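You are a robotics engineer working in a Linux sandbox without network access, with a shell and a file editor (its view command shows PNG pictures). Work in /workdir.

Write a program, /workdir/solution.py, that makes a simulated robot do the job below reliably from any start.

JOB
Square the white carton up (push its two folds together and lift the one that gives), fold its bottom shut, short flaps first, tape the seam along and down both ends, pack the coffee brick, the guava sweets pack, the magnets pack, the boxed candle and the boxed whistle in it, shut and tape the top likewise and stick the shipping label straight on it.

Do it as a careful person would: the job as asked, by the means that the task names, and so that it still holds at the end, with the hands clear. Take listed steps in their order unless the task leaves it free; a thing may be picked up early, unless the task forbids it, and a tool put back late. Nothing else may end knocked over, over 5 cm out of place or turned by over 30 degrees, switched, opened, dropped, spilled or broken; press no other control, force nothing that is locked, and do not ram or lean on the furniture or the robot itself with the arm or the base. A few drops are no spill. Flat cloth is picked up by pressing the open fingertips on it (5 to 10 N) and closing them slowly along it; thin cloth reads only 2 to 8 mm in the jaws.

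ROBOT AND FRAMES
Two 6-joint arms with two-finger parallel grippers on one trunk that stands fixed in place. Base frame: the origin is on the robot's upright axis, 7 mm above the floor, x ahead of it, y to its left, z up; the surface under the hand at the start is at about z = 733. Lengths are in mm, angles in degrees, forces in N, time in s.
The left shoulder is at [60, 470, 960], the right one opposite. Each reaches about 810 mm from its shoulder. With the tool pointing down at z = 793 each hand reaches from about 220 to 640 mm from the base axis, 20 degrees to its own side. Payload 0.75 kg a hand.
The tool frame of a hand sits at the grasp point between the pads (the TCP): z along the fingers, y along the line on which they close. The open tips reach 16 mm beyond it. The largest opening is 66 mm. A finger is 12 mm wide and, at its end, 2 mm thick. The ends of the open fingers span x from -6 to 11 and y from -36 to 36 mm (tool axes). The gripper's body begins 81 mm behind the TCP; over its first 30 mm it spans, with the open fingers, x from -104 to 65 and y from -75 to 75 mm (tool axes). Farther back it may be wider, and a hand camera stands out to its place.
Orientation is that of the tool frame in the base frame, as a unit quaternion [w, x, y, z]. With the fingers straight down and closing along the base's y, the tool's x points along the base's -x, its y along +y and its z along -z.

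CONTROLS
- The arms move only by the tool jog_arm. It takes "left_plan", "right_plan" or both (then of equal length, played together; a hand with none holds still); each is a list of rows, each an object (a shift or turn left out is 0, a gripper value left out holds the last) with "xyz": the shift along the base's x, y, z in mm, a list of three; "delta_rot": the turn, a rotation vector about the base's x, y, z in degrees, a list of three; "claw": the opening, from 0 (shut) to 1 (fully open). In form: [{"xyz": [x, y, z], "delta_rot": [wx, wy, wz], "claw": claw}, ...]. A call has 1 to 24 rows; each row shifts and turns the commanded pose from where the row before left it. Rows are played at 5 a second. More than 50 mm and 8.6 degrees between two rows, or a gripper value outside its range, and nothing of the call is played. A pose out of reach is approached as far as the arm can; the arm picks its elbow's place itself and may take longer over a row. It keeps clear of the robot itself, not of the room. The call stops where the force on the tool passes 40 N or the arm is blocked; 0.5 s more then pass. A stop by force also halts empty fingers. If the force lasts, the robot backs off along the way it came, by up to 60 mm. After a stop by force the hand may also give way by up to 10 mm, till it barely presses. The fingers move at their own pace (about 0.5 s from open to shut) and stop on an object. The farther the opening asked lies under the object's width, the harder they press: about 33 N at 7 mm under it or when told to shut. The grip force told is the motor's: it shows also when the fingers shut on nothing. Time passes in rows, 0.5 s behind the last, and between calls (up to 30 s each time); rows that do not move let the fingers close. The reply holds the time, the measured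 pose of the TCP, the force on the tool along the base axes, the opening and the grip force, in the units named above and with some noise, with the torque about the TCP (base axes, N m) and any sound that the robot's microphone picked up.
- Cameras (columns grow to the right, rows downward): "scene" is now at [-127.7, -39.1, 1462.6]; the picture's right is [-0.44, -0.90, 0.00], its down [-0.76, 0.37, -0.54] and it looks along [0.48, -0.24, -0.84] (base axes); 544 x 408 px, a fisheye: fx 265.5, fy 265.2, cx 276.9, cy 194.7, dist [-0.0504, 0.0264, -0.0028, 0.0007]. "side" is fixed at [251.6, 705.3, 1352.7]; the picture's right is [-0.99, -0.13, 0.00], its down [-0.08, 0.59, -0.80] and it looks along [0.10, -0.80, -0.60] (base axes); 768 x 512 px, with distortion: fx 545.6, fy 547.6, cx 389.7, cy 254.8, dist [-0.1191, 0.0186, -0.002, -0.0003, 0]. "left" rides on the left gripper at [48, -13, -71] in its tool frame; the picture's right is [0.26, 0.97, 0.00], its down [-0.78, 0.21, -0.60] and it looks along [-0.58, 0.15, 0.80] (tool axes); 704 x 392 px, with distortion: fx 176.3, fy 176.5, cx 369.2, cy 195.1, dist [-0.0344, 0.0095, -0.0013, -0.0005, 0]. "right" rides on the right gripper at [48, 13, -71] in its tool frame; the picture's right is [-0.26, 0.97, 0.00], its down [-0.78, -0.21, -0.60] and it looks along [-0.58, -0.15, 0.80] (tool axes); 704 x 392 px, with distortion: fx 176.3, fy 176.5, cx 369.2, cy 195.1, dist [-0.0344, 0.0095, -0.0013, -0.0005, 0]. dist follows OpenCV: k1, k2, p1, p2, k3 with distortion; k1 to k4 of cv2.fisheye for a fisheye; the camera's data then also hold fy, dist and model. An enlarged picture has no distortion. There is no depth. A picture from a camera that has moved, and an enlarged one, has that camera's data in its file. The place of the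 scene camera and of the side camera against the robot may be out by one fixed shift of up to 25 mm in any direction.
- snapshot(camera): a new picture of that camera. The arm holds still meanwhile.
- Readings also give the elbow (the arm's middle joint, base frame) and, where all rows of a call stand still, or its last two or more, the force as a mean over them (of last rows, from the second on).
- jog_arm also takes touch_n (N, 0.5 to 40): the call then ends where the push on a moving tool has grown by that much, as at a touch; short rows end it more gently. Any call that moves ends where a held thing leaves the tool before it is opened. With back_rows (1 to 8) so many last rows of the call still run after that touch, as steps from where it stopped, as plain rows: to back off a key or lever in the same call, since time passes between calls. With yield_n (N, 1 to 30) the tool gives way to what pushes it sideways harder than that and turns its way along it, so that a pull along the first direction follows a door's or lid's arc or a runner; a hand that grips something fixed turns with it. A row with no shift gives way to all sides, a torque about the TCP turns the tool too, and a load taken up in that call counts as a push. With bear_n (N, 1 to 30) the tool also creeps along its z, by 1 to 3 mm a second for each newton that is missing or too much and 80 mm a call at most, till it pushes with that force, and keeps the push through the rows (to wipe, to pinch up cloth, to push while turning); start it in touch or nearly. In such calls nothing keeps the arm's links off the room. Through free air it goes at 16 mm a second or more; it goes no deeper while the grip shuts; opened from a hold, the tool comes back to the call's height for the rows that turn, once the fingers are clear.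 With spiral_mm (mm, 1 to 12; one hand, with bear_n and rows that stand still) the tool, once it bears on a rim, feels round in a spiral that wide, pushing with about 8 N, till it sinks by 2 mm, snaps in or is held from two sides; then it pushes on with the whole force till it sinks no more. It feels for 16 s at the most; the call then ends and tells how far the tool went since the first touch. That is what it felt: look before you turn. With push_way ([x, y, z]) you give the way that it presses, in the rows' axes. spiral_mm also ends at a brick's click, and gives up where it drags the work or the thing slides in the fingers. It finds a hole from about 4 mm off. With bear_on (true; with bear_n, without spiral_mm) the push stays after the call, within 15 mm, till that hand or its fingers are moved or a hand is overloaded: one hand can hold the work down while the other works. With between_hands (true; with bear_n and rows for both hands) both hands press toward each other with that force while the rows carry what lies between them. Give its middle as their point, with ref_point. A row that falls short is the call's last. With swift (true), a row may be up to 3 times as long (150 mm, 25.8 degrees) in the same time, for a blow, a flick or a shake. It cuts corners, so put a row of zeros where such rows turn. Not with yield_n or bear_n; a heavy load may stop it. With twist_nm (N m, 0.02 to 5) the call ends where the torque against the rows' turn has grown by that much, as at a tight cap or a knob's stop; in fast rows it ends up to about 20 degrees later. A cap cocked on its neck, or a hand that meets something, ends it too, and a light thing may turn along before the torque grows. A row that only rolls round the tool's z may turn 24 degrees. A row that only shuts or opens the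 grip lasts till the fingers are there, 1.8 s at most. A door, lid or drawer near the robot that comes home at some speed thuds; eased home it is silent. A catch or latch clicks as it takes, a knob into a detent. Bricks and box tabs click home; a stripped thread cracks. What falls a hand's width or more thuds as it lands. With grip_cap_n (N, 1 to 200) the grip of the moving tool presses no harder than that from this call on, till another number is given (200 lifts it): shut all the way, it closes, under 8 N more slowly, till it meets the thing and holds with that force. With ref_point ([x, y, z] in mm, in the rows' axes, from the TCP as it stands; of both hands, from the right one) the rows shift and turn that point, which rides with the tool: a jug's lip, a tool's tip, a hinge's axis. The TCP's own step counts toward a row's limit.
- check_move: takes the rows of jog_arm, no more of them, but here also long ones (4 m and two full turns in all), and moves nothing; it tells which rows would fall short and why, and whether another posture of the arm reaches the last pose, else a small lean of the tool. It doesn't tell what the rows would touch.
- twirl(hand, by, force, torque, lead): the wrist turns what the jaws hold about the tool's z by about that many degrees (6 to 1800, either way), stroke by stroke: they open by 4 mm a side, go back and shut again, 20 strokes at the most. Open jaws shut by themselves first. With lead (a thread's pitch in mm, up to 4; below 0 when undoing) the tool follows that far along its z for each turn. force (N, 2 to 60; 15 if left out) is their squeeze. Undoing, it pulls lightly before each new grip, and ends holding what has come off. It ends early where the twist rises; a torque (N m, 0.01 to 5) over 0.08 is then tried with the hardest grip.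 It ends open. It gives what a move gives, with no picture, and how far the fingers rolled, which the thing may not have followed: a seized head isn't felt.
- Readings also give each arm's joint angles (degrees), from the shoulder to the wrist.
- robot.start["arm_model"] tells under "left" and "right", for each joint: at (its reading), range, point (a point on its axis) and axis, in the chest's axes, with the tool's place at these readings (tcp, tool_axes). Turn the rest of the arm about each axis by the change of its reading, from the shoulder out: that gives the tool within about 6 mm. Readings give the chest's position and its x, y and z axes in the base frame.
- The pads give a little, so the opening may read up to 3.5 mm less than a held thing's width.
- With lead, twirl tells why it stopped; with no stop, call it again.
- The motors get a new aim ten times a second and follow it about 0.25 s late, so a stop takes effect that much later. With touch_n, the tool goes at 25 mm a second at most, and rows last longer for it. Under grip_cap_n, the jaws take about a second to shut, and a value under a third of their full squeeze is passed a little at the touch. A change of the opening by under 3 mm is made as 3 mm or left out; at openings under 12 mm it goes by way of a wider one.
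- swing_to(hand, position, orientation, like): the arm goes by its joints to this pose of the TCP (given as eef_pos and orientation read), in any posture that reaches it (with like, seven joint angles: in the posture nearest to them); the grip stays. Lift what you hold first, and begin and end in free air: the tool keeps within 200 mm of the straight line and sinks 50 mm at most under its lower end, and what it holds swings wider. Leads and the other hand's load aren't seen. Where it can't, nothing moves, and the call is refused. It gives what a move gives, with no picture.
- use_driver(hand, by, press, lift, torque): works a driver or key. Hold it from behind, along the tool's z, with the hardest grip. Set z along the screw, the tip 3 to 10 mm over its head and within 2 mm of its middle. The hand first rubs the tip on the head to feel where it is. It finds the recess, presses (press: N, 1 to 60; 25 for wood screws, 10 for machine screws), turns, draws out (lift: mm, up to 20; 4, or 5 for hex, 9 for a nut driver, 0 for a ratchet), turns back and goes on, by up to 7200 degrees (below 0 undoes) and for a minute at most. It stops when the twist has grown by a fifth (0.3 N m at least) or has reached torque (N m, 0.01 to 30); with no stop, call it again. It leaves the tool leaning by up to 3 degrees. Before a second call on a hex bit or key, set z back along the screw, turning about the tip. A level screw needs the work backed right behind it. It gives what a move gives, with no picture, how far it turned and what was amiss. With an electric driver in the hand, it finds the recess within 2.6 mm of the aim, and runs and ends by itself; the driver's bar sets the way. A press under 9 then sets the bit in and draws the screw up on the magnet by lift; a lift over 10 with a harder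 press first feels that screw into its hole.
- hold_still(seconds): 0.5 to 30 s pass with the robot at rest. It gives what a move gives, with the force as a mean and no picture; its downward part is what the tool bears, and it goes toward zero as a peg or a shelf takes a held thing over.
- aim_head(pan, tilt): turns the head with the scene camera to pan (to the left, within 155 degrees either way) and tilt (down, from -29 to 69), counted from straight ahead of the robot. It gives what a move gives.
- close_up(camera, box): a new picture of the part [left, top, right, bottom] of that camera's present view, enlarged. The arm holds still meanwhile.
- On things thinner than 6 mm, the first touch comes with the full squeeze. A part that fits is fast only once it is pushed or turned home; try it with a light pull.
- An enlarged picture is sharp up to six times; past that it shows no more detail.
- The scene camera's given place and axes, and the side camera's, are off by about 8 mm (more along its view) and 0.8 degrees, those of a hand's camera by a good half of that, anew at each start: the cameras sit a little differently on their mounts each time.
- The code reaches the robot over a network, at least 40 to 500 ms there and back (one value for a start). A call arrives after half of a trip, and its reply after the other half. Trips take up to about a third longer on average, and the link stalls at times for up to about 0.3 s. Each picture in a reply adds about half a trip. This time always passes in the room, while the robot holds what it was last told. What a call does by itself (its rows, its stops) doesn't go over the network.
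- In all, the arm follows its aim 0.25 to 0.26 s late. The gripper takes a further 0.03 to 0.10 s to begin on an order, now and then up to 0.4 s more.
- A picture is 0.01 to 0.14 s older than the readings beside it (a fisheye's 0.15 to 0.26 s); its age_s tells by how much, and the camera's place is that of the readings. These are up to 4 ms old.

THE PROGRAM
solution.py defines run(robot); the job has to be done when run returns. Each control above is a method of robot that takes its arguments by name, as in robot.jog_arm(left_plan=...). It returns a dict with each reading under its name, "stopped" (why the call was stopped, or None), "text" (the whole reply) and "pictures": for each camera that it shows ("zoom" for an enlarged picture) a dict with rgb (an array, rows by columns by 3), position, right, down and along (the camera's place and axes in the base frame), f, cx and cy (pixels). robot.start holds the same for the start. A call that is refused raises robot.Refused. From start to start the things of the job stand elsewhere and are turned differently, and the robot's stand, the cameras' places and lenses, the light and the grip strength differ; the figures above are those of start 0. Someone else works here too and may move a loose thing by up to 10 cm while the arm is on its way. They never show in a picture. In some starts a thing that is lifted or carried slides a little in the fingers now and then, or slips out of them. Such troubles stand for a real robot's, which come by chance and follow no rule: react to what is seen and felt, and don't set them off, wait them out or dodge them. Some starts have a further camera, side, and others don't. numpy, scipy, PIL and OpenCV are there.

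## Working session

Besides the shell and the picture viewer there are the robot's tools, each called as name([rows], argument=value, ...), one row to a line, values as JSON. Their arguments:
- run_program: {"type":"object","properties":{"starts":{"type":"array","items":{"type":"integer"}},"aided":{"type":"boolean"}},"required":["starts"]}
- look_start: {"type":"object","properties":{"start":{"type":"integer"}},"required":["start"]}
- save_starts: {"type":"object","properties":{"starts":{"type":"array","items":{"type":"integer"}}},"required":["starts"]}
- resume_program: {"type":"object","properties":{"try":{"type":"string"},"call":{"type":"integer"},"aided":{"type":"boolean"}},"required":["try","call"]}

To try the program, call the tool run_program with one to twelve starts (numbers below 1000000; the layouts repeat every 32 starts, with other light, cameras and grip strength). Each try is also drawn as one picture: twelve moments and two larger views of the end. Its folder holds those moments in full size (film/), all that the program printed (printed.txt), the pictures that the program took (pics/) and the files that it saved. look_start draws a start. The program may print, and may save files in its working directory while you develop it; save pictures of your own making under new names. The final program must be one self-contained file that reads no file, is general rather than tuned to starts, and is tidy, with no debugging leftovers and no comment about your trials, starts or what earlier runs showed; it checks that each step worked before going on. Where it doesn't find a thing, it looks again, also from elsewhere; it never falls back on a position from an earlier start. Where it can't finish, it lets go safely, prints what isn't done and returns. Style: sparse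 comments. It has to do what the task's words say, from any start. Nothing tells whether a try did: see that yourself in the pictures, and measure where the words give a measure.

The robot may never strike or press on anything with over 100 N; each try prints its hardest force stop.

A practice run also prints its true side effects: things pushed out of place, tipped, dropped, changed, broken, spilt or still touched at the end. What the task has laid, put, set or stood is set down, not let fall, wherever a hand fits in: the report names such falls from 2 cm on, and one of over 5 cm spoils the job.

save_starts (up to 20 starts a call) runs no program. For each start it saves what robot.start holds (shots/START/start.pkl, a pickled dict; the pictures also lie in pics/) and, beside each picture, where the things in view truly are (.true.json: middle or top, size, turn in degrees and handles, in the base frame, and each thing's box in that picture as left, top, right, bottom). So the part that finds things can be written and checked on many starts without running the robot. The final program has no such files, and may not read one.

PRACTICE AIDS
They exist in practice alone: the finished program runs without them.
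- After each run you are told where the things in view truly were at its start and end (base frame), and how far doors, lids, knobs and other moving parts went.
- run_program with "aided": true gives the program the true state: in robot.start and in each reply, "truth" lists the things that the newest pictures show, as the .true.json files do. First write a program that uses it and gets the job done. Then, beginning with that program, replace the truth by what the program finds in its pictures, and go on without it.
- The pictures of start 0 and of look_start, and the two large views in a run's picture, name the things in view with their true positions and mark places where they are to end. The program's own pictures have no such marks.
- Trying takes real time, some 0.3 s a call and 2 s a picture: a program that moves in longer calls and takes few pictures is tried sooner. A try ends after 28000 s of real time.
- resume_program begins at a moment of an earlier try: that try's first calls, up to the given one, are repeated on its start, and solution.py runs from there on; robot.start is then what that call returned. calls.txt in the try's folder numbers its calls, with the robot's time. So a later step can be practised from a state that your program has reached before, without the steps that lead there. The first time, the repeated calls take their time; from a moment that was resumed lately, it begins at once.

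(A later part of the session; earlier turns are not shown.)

```bash
cd /workdir && cat src/f_fit.py src/g_sight.py src/l_places.py src/m_job.py
```

```text
# ---------------------------------------------------------------- fitting shapes to pictures

WOOD = vec(1.32, 1, 0.73)
HUES = {"red": (0, 11, 0.3), "pink": (328, 15, 0.3), "blue": (212, 25, 0.3), "green": (135, 40, 0.3), "yellow": (46, 8, 0.5),
        "wood": (28, 9, 0.28), "tape": (25, 9, 0.68)}


def ramp(value, width):
    return np.clip(0.5 + value / width, 0, 1)


def likeness(rgb, colour):
    """From 0 to 1, for colours balanced so that the table's wood is WOOD."""
    h, s, v = np.moveaxis(cv2.cvtColor(np.float32(rgb), cv2.COLOR_RGB2HSV), -1, 0)
    if colour in HUES:
        hue, within, least = HUES[colour]
        return ramp(within - np.abs(wrap(h - hue)), 5) * ramp(s - least, 0.12) * ramp(v - 0.14, 0.08)
    if colour == "table":
        return np.maximum(likeness(rgb, "wood"), likeness(rgb, "grey") / 2)
    if colour == "not wood":
        return 1 - likeness(rgb, "wood") * (1 - likeness(rgb, "tape"))
    return {"grey": ramp(0.3 - s, 0.2) * ramp(v - 0.4, 0.3), "white": ramp(0.2 - s, 0.15) * ramp(v - 1, 0.4),
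            "black": ramp(0.75 - v - 0.7 * s, 0.25)}[colour]


class Solid:
    """A prism over a convex outline, with its edges cut into short pieces."""

    def __init__(self, outline, low, high, colour, piece=16.0):
        outline = np.float32(outline)
        outline = np.c_[cv2.convexHull(outline)[:, 0], np.zeros(len(cv2.convexHull(outline)))]
        following = np.roll(outline, -1, 0)
        outward = np.cross(following - outline, Z)
        outward /= norm(outward, axis=1)[:, None]
        self.colour = colour
        self.normals, self.levels = np.r_[outward, [Z, -Z]], np.r_[(outward * outline).sum(1), high, -low]
        edges = [(a + z * Z, b + z * Z) for z in (low, high) for a, b in zip(outline, following)]
        edges += [(a + low * Z, a + high * Z) for a in outline]
        cuts = [np.linspace(a, b, int(np.ceil(norm(b - a) / piece)) + 1) for a, b in edges if norm(b - a) > 5]
        self.pieces = np.concatenate([np.stack([c[:-1], c[1:]], 1) for c in cuts])

    def hit(self, T, eye, rays):
        """How far along each ray it is met, and on which face."""
        slopes = rays @ (T[:3, :3] @ self.normals.T) + 1e-9
        t = (self.levels - self.normals @ apply(inv(T), eye)) / slopes
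        entering = np.where(slopes < 0, t, -np.inf)
        first = entering.max(-1)
        return np.where((first > 0) & (first <= np.where(slopes > 0, t, np.inf).min(-1)), first, 9.0), entering.argmax(-1)


def block(size, colour, middle=(0, 0, 0), piece=16.0):
    corners = box_corners(size) + middle
    return Solid(corners[::2, :2], corners[0, 2], corners[1, 2], colour, piece)


def circle(x, y, radius, corners=24):
    return np.array([(x + radius * cos(a), y + radius * sin(a)) for a in np.arange(corners) * 360 / corners])


def edge_evidence(picture, solids, poses, reach):
    """The pieces of edge in view (solid, place on it, normal in the picture), and how well each shows at each offset."""
    owner = np.concatenate([[k] * len(s.pieces) for k, s in enumerate(solids)])
    local = np.concatenate([s.pieces for s in solids])
    ends = np.concatenate([apply(T, s.pieces) for s, T in zip(solids, poses)])
    rays = ends.mean(1) - picture.eye
    uv = picture.project(ends)
    keep = (norm(uv[:, 1] - uv[:, 0], axis=1) > 3) & np.all((uv > 4) & (uv < vec(*picture.rgb.shape[1::-1]) - 5), (1, 2))
    keep &= ~picture.hidden(ends.mean(1))
    for s, T in zip(solids, poses):
        keep[keep] = s.hit(T, picture.eye, rays[keep])[0] > 1 - 1.5 / norm(rays[keep], axis=1)
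    owner, local, ends, rays, uv = [a[keep] for a in (owner, local, ends, rays, uv)]
    across = np.cross(ends[:, 1] - ends[:, 0], rays)
    across *= 0.8 / norm(across, axis=1)[:, None]
    depth, face = np.swapaxes([s.hit(T, picture.eye, np.stack([rays - across, rays + across])) for s, T in zip(solids, poses)], 0, 1)
    front = depth.argmin(0)
    faces = np.concatenate([s.normals @ T[:3, :3].T for s, T in zip(solids, poses)])
    facing = faces[np.cumsum([0] + [len(s.normals) for s in solids])[front] + np.take_along_axis(face, front[None], 0)[0].astype(int)]
    depth = depth.min(0)
    colours = np.where(depth < 9, np.array([s.colour for s in solids])[front], "")
    keep = (colours[0] != colours[1]) | ((facing[0] * facing[1]).sum(1) < 0.85) | (np.abs(depth[0] - depth[1]) > 0.005)
    if not keep.any():
        return None
    normal = (uv[:, 1] - uv[:, 0])[:, ::-1] * [1, -1]
    normal *= (np.sign((normal * (picture.project(ends[:, 0] + across) - uv[:, 0])).sum(1)) / norm(normal, axis=1))[:, None]
    along = np.linspace(uv[keep, 0], uv[keep, 1], 7)[1:-1, :, None] + normal[keep, None] * np.arange(-reach - 5, reach + 6)[:, None]
    strips = np.mean([cv2.remap(picture.balanced, np.float32(a), None, cv2.INTER_LINEAR, borderMode=cv2.BORDER_REPLICATE) for a in along], 0)
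    light = np.log(strips + 0.15)
    contrast = norm(light[:, 6:-4] - light[:, 4:-6], axis=2)
    evidence = contrast / (contrast + 0.25)
    for colour in set(colours.ravel()) - {""}:
        sums = np.cumsum(likeness(strips, colour), 1)
        rise = (sums[:, 9:-1] - sums[:, 5:-5] - sums[:, 4:-6] + sums[:, :-10]) / 4
        evidence += 0.7 * np.maximum(rise * (1.0 * (colours[1, keep] == colour) - (colours[0, keep] == colour))[:, None], -0.2)
    return owner[keep], local[keep].mean(1), normal[keep], np.float32(evidence)


def fit(pictures, solids, model, spread, start=None):
    """The values, near 0 by their spread, for which model() poses the solids as the pictures show them.

    Returns them with the number of pieces of edge that bear them out, and the number in view."""
    random = np.random.default_rng(0)
    spread = vec(*spread)
    x, found = np.zeros(len(spread)) if start is None else start / spread, np.zeros(0)
    for width, reach, smooth in ((1, 60, 2.5), (0.4, 24, 1.5), (0.12, 8, 0.7)):
        poses = np.array([model(spread * (x + d)) for d in np.r_[[0 * x], 0.01 * np.eye(len(x))]])
        slopes, rows = [], []
        for picture in pictures:
            seen = edge_evidence(picture, solids, poses[0], reach)
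            if seen:
                owner, local, normal, evidence = seen
                uv = picture.project(np.einsum("knij,nj->kni", poses[:, owner, :3], np.c_[local, np.ones(len(local))]))
                slopes.append(((uv[1:] - uv[0]) * normal).sum(2) / 0.01)
                rows.append(evidence)
        if not rows:
            return spread * x, 0, 0
        slopes, rows = np.hstack(slopes), np.vstack(rows)

        def read(rows, steps):
            columns = np.float32(steps @ slopes + reach)
            return cv2.remap(rows, columns, 0 * columns + np.arange(len(rows), dtype=np.float32), cv2.INTER_LINEAR)

        best, steps = 0 * x, width * random.normal(size=(1500, len(x)))
        for k in range(9):
            scores = read(cv2.GaussianBlur(rows, (31, 1), smooth * max(2 - k / 3, 1)), steps).sum(1) - 0.5 * ((x + steps) ** 2).sum(1)
            elite = steps[np.argsort(-scores)[:40]]
            best, (a, b, c) = elite[0], elite[random.integers(40, size=(3, 400))]
            steps = np.r_[elite, [0 * x], a + (0.6 * (b - c) + 0.03 * width * random.normal(size=a.shape)) * (random.random(a.shape) < 0.8)]
        x, found = x + best, read(cv2.dilate(rows, np.ones((1, 3))), best[None])[0]
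    inner = [(0.8 * s.pieces + 0.2 * s.pieces.mean((0, 1)), T) for s, T in zip(solids, model(spread * x)) if s.colour == solids[0].colour]
    shown, seen = colour_at(pictures, np.concatenate([apply(T, points) for points, T in inner]), solids[0].colour)
    return spread * x, int((found > 0.55).sum() * (shown.sum() >= 0.2 * seen.sum())), len(found)


def colour_at(pictures, points, colour):
    """For a grid of points, in how many pictures each has this colour, and in how many it is in view."""
    sights = [p.sample(points, np.dstack([likeness(p.balanced, colour), np.ones(p.rgb.shape[:2], np.float32)]))
              * ~p.hidden(points)[..., None] for p in pictures]
    return np.moveaxis(np.sum(sights, 0), 2, 0)


def candidates(pictures, plan, outlines, turns, count=1, allowed=True, share=0.08):
    """The poses on a plan at which the outlines best cover their colours, and little around them does."""
    half = int(max(norm(outline, axis=1).max() for outline in outlines.values()) / plan.cell) + 6
    scores = np.zeros((len(turns), *plan.points.shape[:2]), np.float32)
    for colour, outline in outlines.items():
        shown, seen = colour_at(pictures, plan.points, colour)
        signs = np.float32((shown * allowed - share * seen) / np.maximum(seen, 1))
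        for score, turn in zip(scores, turns):
            corners = np.int32(np.round(outline @ rz(turn)[:2, :2].T / plan.cell + half))
            pattern = cv2.fillConvexPoly(np.zeros((2 * half + 1,) * 2, np.float32), cv2.convexHull(corners[:, ::-1].copy()), 1)
            kernel = (1.7 * pattern - 0.7 * cv2.dilate(pattern, np.ones((9, 9)))) / pattern.sum()
            score += cv2.filter2D(signs, -1, kernel, borderType=cv2.BORDER_CONSTANT)
    score, found = np.where(allowed, scores.max(0), -1), []
    for _ in range(count):
        cell = np.unravel_index(score.argmax(), score.shape)
        found.append(pose(plan.points[cell], rz(turns[scores.argmax(0)[cell]])))
        cv2.circle(score, cell[::-1], half // 2 + 4, -1, -1)
    return found
# ---------------------------------------------------------------- finding the things

TABLE = vec(680, 1200)
THINGS = {"coffee brick": ((100, 55, 36), "red"), "guava sweets pack": ((100, 50, 30), "pink"), "boxed candle": ((85, 40, 38), "yellow"),
          "boxed whistle": ((60, 45, 34), "green"), "magnets pack": ((70, 50, 24), "blue")}
GUN_SOLIDS = [block((127, 20.5, 31), "red", (-88, -17, 29), 11), Solid(circle(36, 8, 54.5), 5, 54, "tape"),
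              Solid(circle(36, 8, 37.5), 53, 54.3, "red"), Solid(circle(141, -52, 12, 10), 54, 58, "black"),
              Solid([*circle(141, -52, 12.5, 10), (75, -25), (80, 0)], 5, 53, "tape")]
GUN_SPAN = box_corners([370, 170, 90]) + 29 * Z
LABEL_SOLIDS = [block((114, 76, 0.4), "white", piece=12)]
CARTON_SOLIDS = [block(size, "grey", piece=28) for _, size in carton_boxes(np.eye(4))]


def rectangle(size, middle=(0, 0)):
    return box_corners([*size[:2], 0])[::2, :2] + middle


def fit_pose(pictures, T, solids, spread, pivot=np.eye(4)):
    """The pose near T of a rigid thing; the spread is that of shifts and turns along the axes of its pivot."""
    def model(x):
        return [T @ pivot @ nudged(np.eye(4), x) @ inv(pivot)] * len(solids)
    x, found, seen = fit(pictures, solids, model, spread)
    return model(x)[0], found, seen


def on_table(shift, turn):
    return shift, shift, 0.7, 0.2, 0.2, turn


def best_fit(fits):
    return max(fits, key=lambda f: f[-2] - 0.45 * f[-1])


def sure(found, seen, least=12):
    return found >= max(least, 0.6 * seen)


def fit_carton(pictures, C, skew, upper, lower, shift=14, turn=4, bend=5):
    """Pose, skew and upper folds of the carton on the table near these."""
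    lying = abs(C[2, 2]) < 0.5

    def state(x):
        T = C @ ground_frame(np.eye(4), skew) @ inv(ground_frame(np.eye(4), skew + x[4])) if lying else C
        return nudged(T, vec(*x[:3], 0, 0, x[3])), skew + x[4], upper + x[5:]

    def model(x):
        T, skew, upper = state(x)
        return [T for T, _ in carton_boxes(T, upper, lower, skew)]

    loose = np.where((upper > 15) & (upper < 87), bend, 1.0) if skew < 80 else [0.1] * 4
    x, found, seen = fit(pictures, CARTON_SOLIDS, model, [shift, shift, 1, turn, 0.1 if skew > 85 else bend if lying else 1.5, *loose])
    return *state(x), found, seen
# ---------------------------------------------------------------- where the work is done


def patch(job, place, length, depth, middle=(0, 0)):
    """A box on the table, around or beside the carton's place (x, y, heading)."""
    return carton_pose(*place[:2], job.table + 15, place[2]) @ pose([*middle, 0]), vec(length, depth, 400)


def distance_between(box, boxes):
    T, size = box
    grid = [np.linspace(-s / 2, s / 2, int(s / 12) + 2) for s in size[:2]]
    return gaps(apply(T, list(itertools.product(*grid, [0]))), 0, boxes).min()


def squaring_area(job, place):
    """What the flat carton sweeps on its way to a place, and the room for the fingers at its folds."""
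    now = [*job.carton[:2, 3], heading(job.carton[:3, 0])]
    return ([patch(job, at, 420, 274) for at in np.linspace(now, place, 4)[1:-1]]
            + [patch(job, place, 440, 294), patch(job, place, 540, 80, (-10, 0))])


def choose_places(job):
    """The arms serve the carton only near these places; of them the ones with most room are taken."""
    fixtures = job.fixtures()

    def footing(place, length, depth):
        T, size = patch(job, place, length, depth)
        return min(job.inland(apply(T, box_corners(size))).min(), 0)

    def for_squaring(place):
        area = squaring_area(job, place)
        room = min(distance_between(box, area) for box in fixtures)
        moves = sum(distance_between(box, area) < 0 for box in job.things.values())
        return min(room, 8) + 2 * min(room, 0) + footing(place, 480, 40) - 3 * moves - distance_from(job.carton, place) / 25

    def for_work(place):
        area = [patch(job, place, 250, 180), patch(job, place, 110, 80, (-175, 0))]
        room = min(distance_between(box, area) for box in fixtures)
        return min(room, 30) + min(room, 12) + footing(place, 220, 150) - abs(place[0] - 365) / 8 - abs(place[1] + 140) / 5

    def for_packing(place):
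        room = min(distance_between(box, [patch(job, place, 250, 180)]) for box in fixtures)
        return min(room, 60) + footing(place, 240, 200) - abs(place[0] - 335) / 5

    grid = itertools.product
    job.places = {
        "squaring": max([(least + more, y, head) for (least, head), more, y in
                         grid([(378, 74), (366, 78), (384, 82), (404, 86)], (0, 15, 30, 50), range(-200, 21, 20))], key=for_squaring),
        "work": max([(x, y, 108 + (y + 140) / 7) for x, y in grid(range(315, 396, 10), range(-170, -104, 10))], key=for_work),
        "packing": max([(x, 15 + (x - 335) * 0.6, 97) for x in range(315, 396, 10)], key=for_packing)}
# ---------------------------------------------------------------- what is known of the work


class Job:
    def __init__(self, body, table):
        self.body, self.table = body, table
        self.top = self.carton = self.gun = self.gun_home = self.label = None
        self.skew, self.upper, self.lower = FLAT, np.zeros(4), np.zeros(4)
        self.things, self.packed, self.places = {}, {}, {}
        self.overview = []

    @property
    def lid(self):
        """The frame of the shut upper face: x to the left end, y toward the robot."""
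        return self.carton @ pose([0, 0, HALF_HEIGHT + BOARD / 2])

    def furniture(self):
        return [(pose([600, 0, self.table - 50]), vec(1200, 2000, 100)), PLATFORM]

    def fixtures(self, *without):
        boxes = []
        if self.label is not None and "label" not in without:
            boxes.append((self.label @ pose([14, 0, -37]), vec(144, 120, 76)))
        if self.gun is not None and "tape gun" not in without:
            boxes += [(self.gun @ pose(middle), vec(*size)) for middle, size in GUN_BOXES]
        return boxes

    def room(self, *without):
        boxes = self.furniture() + self.fixtures(*without) + [box for name, box in self.things.items() if name not in without]
        if self.carton is not None and "carton" not in without:
            boxes += carton_boxes(self.carton, self.upper, self.lower, self.skew)
        return boxes

    def inland(self, points):
        """How far these points lie within the table's edge."""
        return (TABLE / 2 - np.abs(apply(inv(self.top), points)[..., :2])).min(-1)

    def fly(self, *goals, without=()):
        """Takes arms to (arm, joints or the poses to follow next, opening) through free air."""
        goals = [(arm, entry(arm, to) if isinstance(to, list) else to, width) for arm, to, width in goals]
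        for arm, q, _ in goals:
            if q is None:
                raise Failed(f"the {arm.name} arm does not reach")
        self.overview = []
        travel(self.body, self.room(*without), *goals)

    def park(self, *arms):
        away = [(arm, PARKED, OPENING) for arm in arms or self.body.arms if joint_distance(arm.aim, PARKED) > 10 and not len(arm.held)]
        if away:
            self.fly(*away)

    def look(self, camera, name=None, points=None):
        """A picture, enlarged around the points if they are far, with all that may hide the named thing in it."""
        body = self.body
        wide = points is None or camera != "scene" and norm(points.mean(0) - getattr(body, camera).pose[:3, 3]) < 180
        picture = body.snapshot(camera) if wide else body.close_up(camera, points)
        picture.balanced = np.float32(picture.rgb * body.balance[camera])
        centres, radii = zip(*[arm_spheres(arm, arm.q, arm.width, bare=True) for arm in body.arms])
        picture.spheres = np.hstack(centres)[0], np.hstack(radii)
        picture.boxes = self.room(name)[1:] if name else [PLATFORM]
        return picture

    def likely(self, name, height, outlines, turns, pictures):
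        plan = Plan(self.table + height, cell=4.0)
        free = np.minimum(self.inland(plan.points), gaps(plan.points, 0, self.fixtures(name))) > 12
        return candidates(pictures, plan, outlines, turns, 3, free)

    def seek(self, name, span, refine, expected, guesses=None, hands=()):
        """What refine(pictures, pose) finds at the expected pose, or else at one of the guesses for the whole table."""
        def closely(poses, cameras):
            for T in poses:
                *state, found, seen = refine([self.look(camera, name, apply(T, span)) for camera in cameras], T)
                if sure(found, seen):
                    return state

        state = expected is not None and closely([expected], ["scene"] + [arm.name for arm in hands])
        for cameras in ["scene"], ["scene", "left", "right"]:
            if guesses and not state:
                self.park()
                self.overview = self.overview or [self.look("scene", None, part + self.table * Z) for part in TABLE_PARTS]
                state = closely(guesses(self.overview + [self.look(camera) for camera in cameras[1:]]), cameras)
        if not state:
            raise Failed(f"the {name} is not to be seen")
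        return state

    def see_carton(self, *hands, anywhere=False, bend=6):
        def refine(pictures, C):
            return fit_carton(pictures, C, self.skew, self.upper, self.lower, bend=bend)

        def guesses(pictures):
            if self.skew > 75:
                outline = {"white": rectangle((414, 270))}
                return [T @ pose(R=rx(-90)) for T in self.likely("carton", 7, outline, range(45, 136, 5), pictures)]
            shifts = itertools.product(range(-120, 121, 40), range(-120, 121, 40), [0])
            return best_fit(refine(pictures, shifted(self.carton, d)) for d in shifts)[:1]

        span = np.vstack([apply(T, box_corners(size + 50)) for T, size in carton_boxes(np.eye(4), self.upper, self.lower, self.skew)])
        self.carton, self.skew, self.upper = self.seek("carton", span, refine, self.carton, anywhere and guesses, hands)
        return self.carton

    def see_gun(self, *hands, anywhere=False):
        def guesses(pictures):
            parts = {"red": rectangle((136, 40), (-88, -17)), "not wood": circle(36, 8, 64)}
            return [shifted(T, -32 * Z) for T in self.likely("tape gun", 32, parts, range(0, 360, 10), pictures)]

        refine = partial(fit_pose, solids=GUN_SOLIDS, spread=on_table(12, 6))
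        self.gun, = self.seek("tape gun", GUN_SPAN, refine, self.gun, anywhere and guesses, hands)
        return self.gun

    def see_label(self, *hands, anywhere=False):
        def guesses(pictures):
            feeder = {"black": rectangle((200, 140))}
            return [T @ pose([-20, 0, 37]) for T in self.likely("label", 38, feeder, range(-60, 61, 10), pictures)]

        refine = partial(fit_pose, solids=LABEL_SOLIDS, spread=on_table(14, 10))
        self.label, = self.seek("label", box_corners([220, 190, 0]), refine, self.label, anywhere and guesses, hands)
        return self.label

    def see_thing(self, name, *hands, anywhere=False):
        size, colour = vec(*THINGS[name][0]), THINGS[name][1]
        place, known = self.things.get(name, (None, size))

        def refine(pictures, T):
            sides = [size] + [size[[0, 2, 1]]] * int(size[1] > size[2] + 5)
            lies = itertools.product(sides, (0, -35, 35, 90)) if anywhere else [(known, 0)]
            return best_fit((size, *fit_pose(pictures, self.resting(T @ pose(R=rz(turn)), size), [block(size, colour, piece=12)],
                                             on_table(10, 14))) for size, turn in lies)

        guesses = partial(self.likely, name, size[2] / 2, {colour: rectangle(size + 20)}, range(0, 180, 15))
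        self.things[name] = tuple(self.seek(name, box_corners([180, 180, 40]), refine, place, anywhere and guesses, hands)[::-1])
        return self.things[name]

    def resting(self, T, size):
        """This pose at the height at which a thing lies there, on the table or on the flat carton."""
        raised = self.skew > 75 and np.all(np.abs(apply(inv(self.carton), T[:3, 3]))[::2] < [207, 135])
        return pose([*T[:2, 3], self.table + 11 * raised + size[2] / 2], T[:3, :3])

    def see_held(self, name, arm, grip):
        """The grip that the hand truly has on a thing."""
        size = self.things[name][1]
        refine = partial(fit_pose, solids=[block(size, THINGS[name][1], piece=12)], spread=(7, 1.5, 6, 1.5, 10, 1.5), pivot=grip)
        T, = self.seek(name, box_corners(size + 70), refine, arm.pose @ inv(grip), hands=[arm])
        return inv(T) @ arm.pose

    def see_held_gun(self, arm, grip, sags=(0,)):
        def refine(pictures, T):
            pivot = grip @ pose([3.5, 0, 6.6])
            return best_fit(fit_pose(pictures, T @ pivot @ pose(R=ry(-sag)) @ inv(pivot), GUN_SOLIDS, (6, 6, 6, 3, 6, 4), pivot)
                            for sag in sags)

        T, = self.seek("tape gun", GUN_SPAN, refine, arm.pose @ inv(grip))
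        return inv(T) @ arm.pose

    def see_held_label(self, grip):
        """The grip on the label as it will be once that lies flat."""
        pinch, right = pose(LABEL_PINCH), self.body.right

        def refine(pictures, hanging):
            def model(x, droop=LABEL_DROOP):
                return [right.pose @ inv(grip) @ pinch @ pose(x[:3], rz(x[3]) @ ry(droop + x[4]) @ rx(x[5])) @ inv(pinch)]
            x, found, seen = fit(pictures, LABEL_SOLIDS, model, (5, 10, 2, 8, 8, 2))
            return model(x * [1, 1, 0, 1, 0, 0], 0)[0], found, seen

        T, = self.seek("label", box_corners([170, 150, 70]) - 35 * Z, refine, right.pose @ inv(grip), hands=[right])
        return inv(T) @ right.pose

    def survey(self):
        wide = Plan(self.table, (0, -1000), (1100, 800), 8.0)
        self.top, = candidates([self.look("scene")], wide, {"table": rectangle(TABLE)}, range(-30, 31), share=0.5)
        self.see_carton(anywhere=True)
        self.see_label(anywhere=True)
        self.gun_home = self.see_gun(anywhere=True)
        for name in THINGS:
            self.see_thing(name, anywhere=True)
```

```bash
cd /workdir && cat src/n_square.py src/o_carry.py src/p_flaps.py
```

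```text
# ---------------------------------------------------------------- squaring the carton up

FLAT = 88.0


def ground_frame(C, skew):
    """The middle of the wall that a lying carton rests on: x away from the robot, y to the left."""
    return C @ pose(hinge(1, 1, skew)[:3, 3] * [1, 1, 0] + BOARD / 2 * Y, np.stack([-Z, X, -Y], 1))


def fold_pin(y, z, lean=26):
    """The shut left fingers at the left fold."""
    return pose([0, y, z], rx(-lean) @ rz(-90) @ DOWN) @ pose([1.5, 0, -TIP])


def fold_hook(y, z):
    """The outer finger of the open right hand."""
    return fingertip([0, y, z], rx(22) @ DOWN, -33)


def tip_on_fold(angle):
    return fold_hook(-120 - 174 * cos(angle), 3.5 + 174 * sin(angle))


def astride_fold(angle, off=0):
    return fold_hook(-124 - off - 174 * cos(angle) + np.interp(angle, [2, 70, 90], [22, 7, 0]), max(4, 174 * sin(angle) - 18))


def lock_push(head, pitch, roll, height, fold, off=0):
    """The shut left fingers on the left bottom flap of the lying carton."""
    point = apply(inv(ground_frame(np.eye(4), 0)), on_flap(0, fold, (off, -height, 72)))
    return fingertip(point, pointing(-head - (95 - fold) / 95 * (80 - head) / 2, pitch, roll))


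LOCK_CHOICES = (40, 55, 70), (5, 20, 35), (-90, -60, -30, 0, 30, 60, 90), (-55, -25, 15)


def square_up(job):
    """Opens the flat carton, and creases its left bottom flap, which then keeps it square."""
    body, (left, right) = job.body, job.body.arms
    F = ground_frame(job.carton, job.skew)

    def pressure(angle, force):
        return force * F[:3, :3] @ vec(0, cos(angle), -sin(angle))

    def swing_up(way, start, end, rows, force, pinned=True):
        angles = np.linspace(start, end, rows)
        forces = [pressure(a * (0.415 if way is tip_on_fold else 1), force) for a in angles]
        strokes = [stroke(right, [F @ way(a) for a in angles], push=[pushing(f, (3, -33, TIP)) for f in forces])]
        if pinned:
            strokes.append(stroke(left, [F @ fold_pin(120, pin_height, np.interp(a, [45, 75], [26, 35])) for a in angles],
                                  push=[pushing(f * [-1, -1, 0] - 4 * Z) for f in forces]))
        body.play(*strokes)
        trace_square(job, F, end, tips())

    def tips():
        return apply(inv(F) @ left.pose, [-1.5, 0, TIP]), apply(inv(F) @ right.pose, [3.3, -33, TIP])

    job.fly((left, [F @ fold_pin(132, 60), F @ fold_pin(116, 0)], 0),
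            (right, [F @ T for T in (fold_hook(-325, 60 + 174 * cos(job.skew)), tip_on_fold(2), tip_on_fold(70), astride_fold(97))], OPENING))
    F = ground_frame(job.see_carton(), job.skew)
    body.lines((left, F @ fold_pin(132, 16)), (right, F @ fold_hook(-305, 14)), step=10)
    body.lines((left, F @ fold_pin(132, -1)), (right, F @ fold_hook(-303, -4)), step=4, learn=False)
    pin, hook = tips()
    F, pin_height = shifted(F, (hook[2] - 0.7) * Z), pin[2] - hook[2] + 0.7
    body.line(right, F @ fold_hook(-303, 8.5), step=3)
    body.settle(right, within=1, tries=3)
    F = F @ pose([0, tips()[1][1] + 294, 0])
    body.line(left, F @ fold_pin(116, pin_height), step=4, push=pushing(pressure(0, -5) - 3 * Z))
    if job.skew > 75:
        for stage in (1.6, 1.6, 2, 17), (1.6, 14, 6, 17), (14, 35, 6, 10):
            swing_up(tip_on_fold, *stage)
        if norm(np.subtract(*tips())) < 381:
            raise Failed("the carton's fold slipped off the finger")
        swing_up(tip_on_fold, 35, 72, 8, 6)
        down = zip(np.linspace(70, 15, 10), np.linspace(0, -20, 10))
        body.play(stroke(right, [F @ shifted(tip_on_fold(angle), off * Y) for angle, off in down]), learn=False)
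        body.line(right, F @ astride_fold(14, 45), F @ astride_fold(12, 25), step=8)
    body.line(right, F @ astride_fold(12), step=5, learn=False)
    for stage in (12, 45, 10, 3), (45, 68, 7, 4), (68, 84, 6, 10):
        swing_up(astride_fold, *stage)
    job.carton, job.skew = F @ inv(ground_frame(np.eye(4), 0)), 0
    body.line(left, F @ fold_pin(140, 30, 35), F @ fold_pin(185, 110, 35))
    swing_up(astride_fold, 84, 97, 7, 10, False)
    swing_up(astride_fold, 97, 91, 4, 10, False)
    job.see_carton()
    if abs(job.skew) > 10:
        raise Failed("the carton did not come square")
    lock_square(job)
    body.line(right, F @ shifted(astride_fold(91), vec(0, -10, 15)), F @ shifted(astride_fold(91), vec(0, -40, 60)), step=10)
    job.see_carton()
    if abs(job.skew) > 12:
        raise Failed("the carton did not stay square")


def lock_square(job):
    body, left = job.body, job.body.left
    F, boxes = ground_frame(job.carton, job.skew), carton_boxes(job.carton)
    choice, q = easiest(left, lambda *c: [F @ lock_push(*c, *at) for at in ((0, 30), (0,), (45,), (90,))], LOCK_CHOICES,
                        job.room("carton") + boxes[:1] + boxes[2:], 0)
    job.fly((left, q, 0))
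    body.line(left, F @ lock_push(*choice, 0, 10))
    body.play(stroke(left, [F @ lock_push(*choice, fold) for fold in np.linspace(0, 90, 22)]), learn=False)
    trace_flaps(job, "lock")
    body.play(stroke(left, [F @ lock_push(*choice, fold, off) for fold, off in np.linspace((86, 8), (0, 30), 16)]), learn=False)
    job.upper[0] = 44
# ---------------------------------------------------------------- moving the carton

LYING, STANDING, UPRIGHT = HALF_WIDTH + BOARD / 2, HALF_HEIGHT + FLAP, HALF_HEIGHT + BOARD / 2


def carton_pose(x, y, z, head, roll=0):
    return pose([x, y, z], rz(head) @ rx(roll))


def moved_to(C, place):
    return pose([*place[:2], C[2, 3]], rz(place[2] - heading(C[:3, 0])) @ C[:3, :3])


def distance_from(C, place):
    return norm(offset(C, moved_to(C, place)) * [1, 1, 0, 0, 0, 4])


def wall_grip(C, side, spot, turn, off=0):
    """Both fingertips on an end wall. They hold only when the fingers are nearly square to it."""
    R = C[:3, :3] @ rx(turn) @ axes(-side * X, -side * Y)
    return fingertip(apply(C, [side * (HALF_LENGTH + BOARD + off), *spot]), R @ ry(-9 * R[2, 0]))


def carry_course(table, start, goal):
    height = table + 215
    corners = [start, [*start[:2], height, *start[3:]], [*goal[:2], height, *goal[3:]], goal + 15 * np.eye(5)[2], goal]
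    course = [start]
    for a, b, pace in zip(corners, np.array(corners[1:]), (1, 1.4, 1, 0.25)):
        course += list(np.linspace(a, b, int(max(norm((b - a)[:3]) / 16, norm((b - a)[3:]) / 5) / pace) + 2)[1:])
    return [carton_pose(*state) for state in course]


def carry(job, goal, spot, opening):
    """Lifts the carton by its end walls and sets it down at goal (x, y, z, heading, roll)."""
    body, C = job.body, job.carton

    def plan():
        return carry_course(job.table, vec(*C[:3, 3], heading(C[:3, 0]), 90 * round(C[2, 1])), vec(*goal))

    def both(poses, offs=None):
        body.play(*[stroke(a, [wall_grip(T, a.side, spot, turns[a], off) for T in poses for off in offs or [0]],
                           push=None if offs else [pushing(-8 * a.side * T[:3, 0]) for T in poses]) for a in body.arms], learn=False)

    course, turns, entries = plan(), {}, []
    for arm in body.arms:
        def way(turn):
            return [wall_grip(C, arm.side, spot, turn, 30)] + [wall_grip(T, arm.side, spot, turn) for T in course[::-3][::-1]]
        (turns[arm],), q = easiest(arm, way, [range(0, 360, 15)], job.room("carton"), opening)
        entries.append((arm, q, opening))
    job.fly(*entries)
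    C = job.see_carton()
    course = plan()
    both([C], (30, 30))
    body.settle(*body.arms, within=2.5)
    both([C], (24, 18, 12, 8, 4, 0))
    both([C] + course)
    job.carton = course[-1]
    both(course[-1:], (0, 5, 12, 20, 30))


def stand_up(job):
    x, y, head = job.places["work"]
    carry(job, [x, y, job.table + STANDING, head, 0], (8, 0), OPENING)
    job.see_carton()


def turn_over(job):
    x, y, head = job.places["packing"]
    carry(job, [x, y, job.table + LYING, head, -90], (-40, 5), 50)
    job.see_carton()
    carry(job, [x + 10, y, job.table + UPRIGHT, head, -180], (-40, -26), 50)
    job.carton, job.skew = job.carton @ pose(R=rx(180)), -job.skew
    job.upper, job.lower = np.zeros(4), np.full(4, 90.0)
    job.see_carton()


def rim_pinch(side, lean, turn, height=0):
    """The fingers on either face of an upright long flap, from above."""
    return fingertip([side * 80, side * HALF_WIDTH, STANDING - 28 + height], ry(side * lean) @ rz(turn) @ DOWN)


def drag_open_carton(job, place):
    body, C = job.body, job.carton
    holds, entries = {}, []
    for arm in body.arms:
        def way(*hold):
            return [C @ rim_pinch(arm.side, *hold, 50)] + [T @ rim_pinch(arm.side, *hold) for T in (C, moved_to(C, place))]
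        hold, q = easiest(arm, way, [(15, 30, 45), (0, 180)], job.room("carton"), 50)
        holds[arm] = partial(rim_pinch, arm.side, *hold)
        entries.append((arm, q, 50))
    job.fly(*entries)
    C = job.see_carton()
    course = [C] + between(C, moved_to(C, place), 8, 1.5)
    body.lines(*[(a, C @ holds[a]()) for a in body.arms], step=12)
    body.play(*[Stroke(a, [a.aim] * 4, 0) for a in body.arms], learn=False, grip_cap_n=200)
    if min(a.width for a in body.arms) < 1:
        raise Failed("a hand missed the carton's flap")
    body.play(*[stroke(a, [T @ holds[a]() for T in course]) for a in body.arms], learn=False)
    job.carton = course[-1]
    body.play(*[Stroke(a, [a.aim] * 3, 50) for a in body.arms], learn=False)
    body.lines(*[(a, job.carton @ holds[a](55)) for a in body.arms], step=15)


def slide_carton(job, place):
    """One hand presses on the flat or the shut carton and takes it along."""
    body, C = job.body, job.carton
    height, force = (12, 14) if job.skew > 45 else (2 * UPRIGHT, 20)

    def way(along, turn, lean):
        press = fingertip([along, 0, 0], rz(turn) @ ry(lean) @ DOWN)
        start, end = [carton_pose(*at[:2], job.table + height, at[2]) @ press for at in ([*C[:2, 3], heading(C[:3, 0])], place)]
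        return from_above(start, 45) + from_above(end, 45)[::-1]

    choices = (0, -40, 40, -80, 80), range(0, 360, 45), (-10, 10)
    ways = [(score - abs(choice[0]) / 15, choice, q, arm) for arm in body.arms
            for score, choice, q in ranked(arm, way, choices, job.room("carton")[1:], OPENING)]
    if not ways:
        raise Failed("no hand reaches to slide the carton")
    _, choice, q, arm = max(ways, key=lambda found: found[0])
    log("plan slide", arm.name, choice, _)
    job.park(body.other(arm))
    job.fly((arm, q, OPENING))
    C = job.see_carton()
    over, start, end, off = way(*choice)
    body.line(arm, over, start, step=10, learn=False)
    body.play(stroke(arm, [start] * 2 + between(start, end, 8, 2), push=pushing(-force * Z)))
    job.carton = moved_to(C, place)
    body.line(arm, off)


def bring(job, move, place, within):
    for _ in range(3):
        if distance_from(job.carton, place) <= within:
            return
        move(job, place)
        job.see_carton()
    if distance_from(job.carton, place) > 2 * within:
        raise Failed("the carton does not come to its place")
# ---------------------------------------------------------------- folding the upper flaps


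def on_flap(k, fold, place, end=1):
    """A point in the carton's frame, given as (off the flap's outer face, along its hinge, from its hinge)."""
    return apply(hinge(k, end) @ pose(R=ry(-fold)), vec(*place) + BOARD / 2 * X)


def short_flap_push(side, lean, fold, off=0):
    point = on_flap(1 - side, fold, (off, -22 * side, np.interp(fold, [90, 110], [68, 76])))
    return fingertip(point, ry(side * lean) @ rx(-20) @ rz(-90) @ DOWN, 33 * side)


def left_flap_pull(fold, off=0):
    return fingertip(on_flap(0, fold, (off, -38, np.interp(fold, [40, 90], [70, 60]))), ry(-30) @ rx(-8) @ rz(-90) @ DOWN, 33)


def long_flap_pinch(side, fold, back=0):
    """The left hand takes the near long flap by its left edge, the right hand the far one by its right edge."""
    crease = pose([0, side * HALF_WIDTH, HALF_HEIGHT], rx(side * fold))
    return backed(crease @ fingertip([side * 88, 0, 60], pointing(90 + 90 * side, 10)), back)


def near_flap_push(fold, off=0):
    return fingertip(on_flap(1, fold, (off, -60, 53)), pointing(180, 58), -33)


def crease_short_flaps(job):
    """Both at once, so that the carton stays where it is."""
    body = job.body
    ways = {a: [job.carton @ T for T in [shifted(short_flap_push(a.side, 28, 0, 15), 45 * Z), short_flap_push(a.side, 28, 0, 15)]
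                + [short_flap_push(a.side, 28, fold) for fold in range(0, 95, 6)]] for a in body.arms}
    job.fly(*[(a, ways[a], OPENING) for a in body.arms])
    body.play(*[stroke(a, through(ways[a], 12) + between(ways[a][-1], shifted(ways[a][-1], 100 * Z))) for a in body.arms])
    job.upper[::2] = 47


def fold_flaps(job):
    """Folds the short flaps, then the long ones, and leaves them creased."""
    body, (left, right) = job.body, job.body.arms
    job.see_carton()
    if job.upper[0] < 38:
        crease_short_flaps(job)
        job.see_carton()
    C = job.carton
    near, far = partial(long_flap_pinch, 1), partial(long_flap_pinch, -1)
    right_flap_push = partial(short_flap_push, -1, 10)

    def sweep(arm, way, start, end, push=None):
        folds = np.linspace(start, end, int(abs(end - start) / 5.5) + 2)
        body.play(stroke(arm, [C @ way(a) for a in folds], push=push), learn=False)

    def line(arm, *poses, **options):
        body.line(arm, *[C @ T for T in poses], **options)

    def fly(*goals):
        job.fly(*[(arm, [C @ T for T in poses], width) for arm, poses, width in goals])

    first = np.maximum(job.upper - [15, 0, 15, 0], 0)
    fly((right, [shifted(right_flap_push(first[2], 15), 45 * Z), right_flap_push(90), left_flap_pull(first[0], 14), left_flap_pull(95)], OPENING),
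        (left, [near(first[1], 70), near(first[1]), near(35), near(70)], 50))
    line(left, near(first[1]), step=12)
    body.grip(left, 0, grip_cap_n=200)
    line(right, right_flap_push(first[2], 15), step=12)
    sweep(right, right_flap_push, first[2], 122)
    trace_flaps(job, "right")
    line(right, shifted(right_flap_push(122), 140 * Z), shifted(left_flap_pull(first[0], 14), 30 * Z), left_flap_pull(first[0], 14))
    sweep(right, left_flap_pull, first[0], 102)
    trace_flaps(job, "left")
    sweep(left, near, first[1], 36)
    line(right, shifted(left_flap_pull(95), vec(-20, -5, 60)), shifted(left_flap_pull(95), vec(-70, -10, 135)))
    sweep(left, near, 36, 70)
    trace_flaps(job, "near")
    job.upper[:3] = 80, 70, 90
    fly((right, [shifted(far(first[3], 20), 45 * Z), far(first[3]), far(35), far(70)], 50))
    line(right, far(first[3]), step=12)
    body.grip(right, 0, grip_cap_n=200)
    sweep(right, far, first[3], 70)
    trace_flaps(job, "far")
    sweep(left, near, 70, 45)
    body.grip(left, 20)
    line(left, near(45, 70), step=12)
    job.upper[:] = 70, 35, 90, 70
    fly((left, [near_flap_push(30, 25), near_flap_push(30), near_flap_push(60), near_flap_push(90)], OPENING))
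    line(left, near_flap_push(30, 5), step=10)
    sweep(left, near_flap_push, 30, 68)
    body.grip(right, 14)
    line(right, far(70, 70), step=12)
    sweep(left, near_flap_push, 68, 90, pushing(-12 * Z))
    trace_flaps(job, "shut")
    line(left, shifted(near_flap_push(90), 100 * Z), step=15)
    job.upper[:] = 75, 50, 90, 50
```

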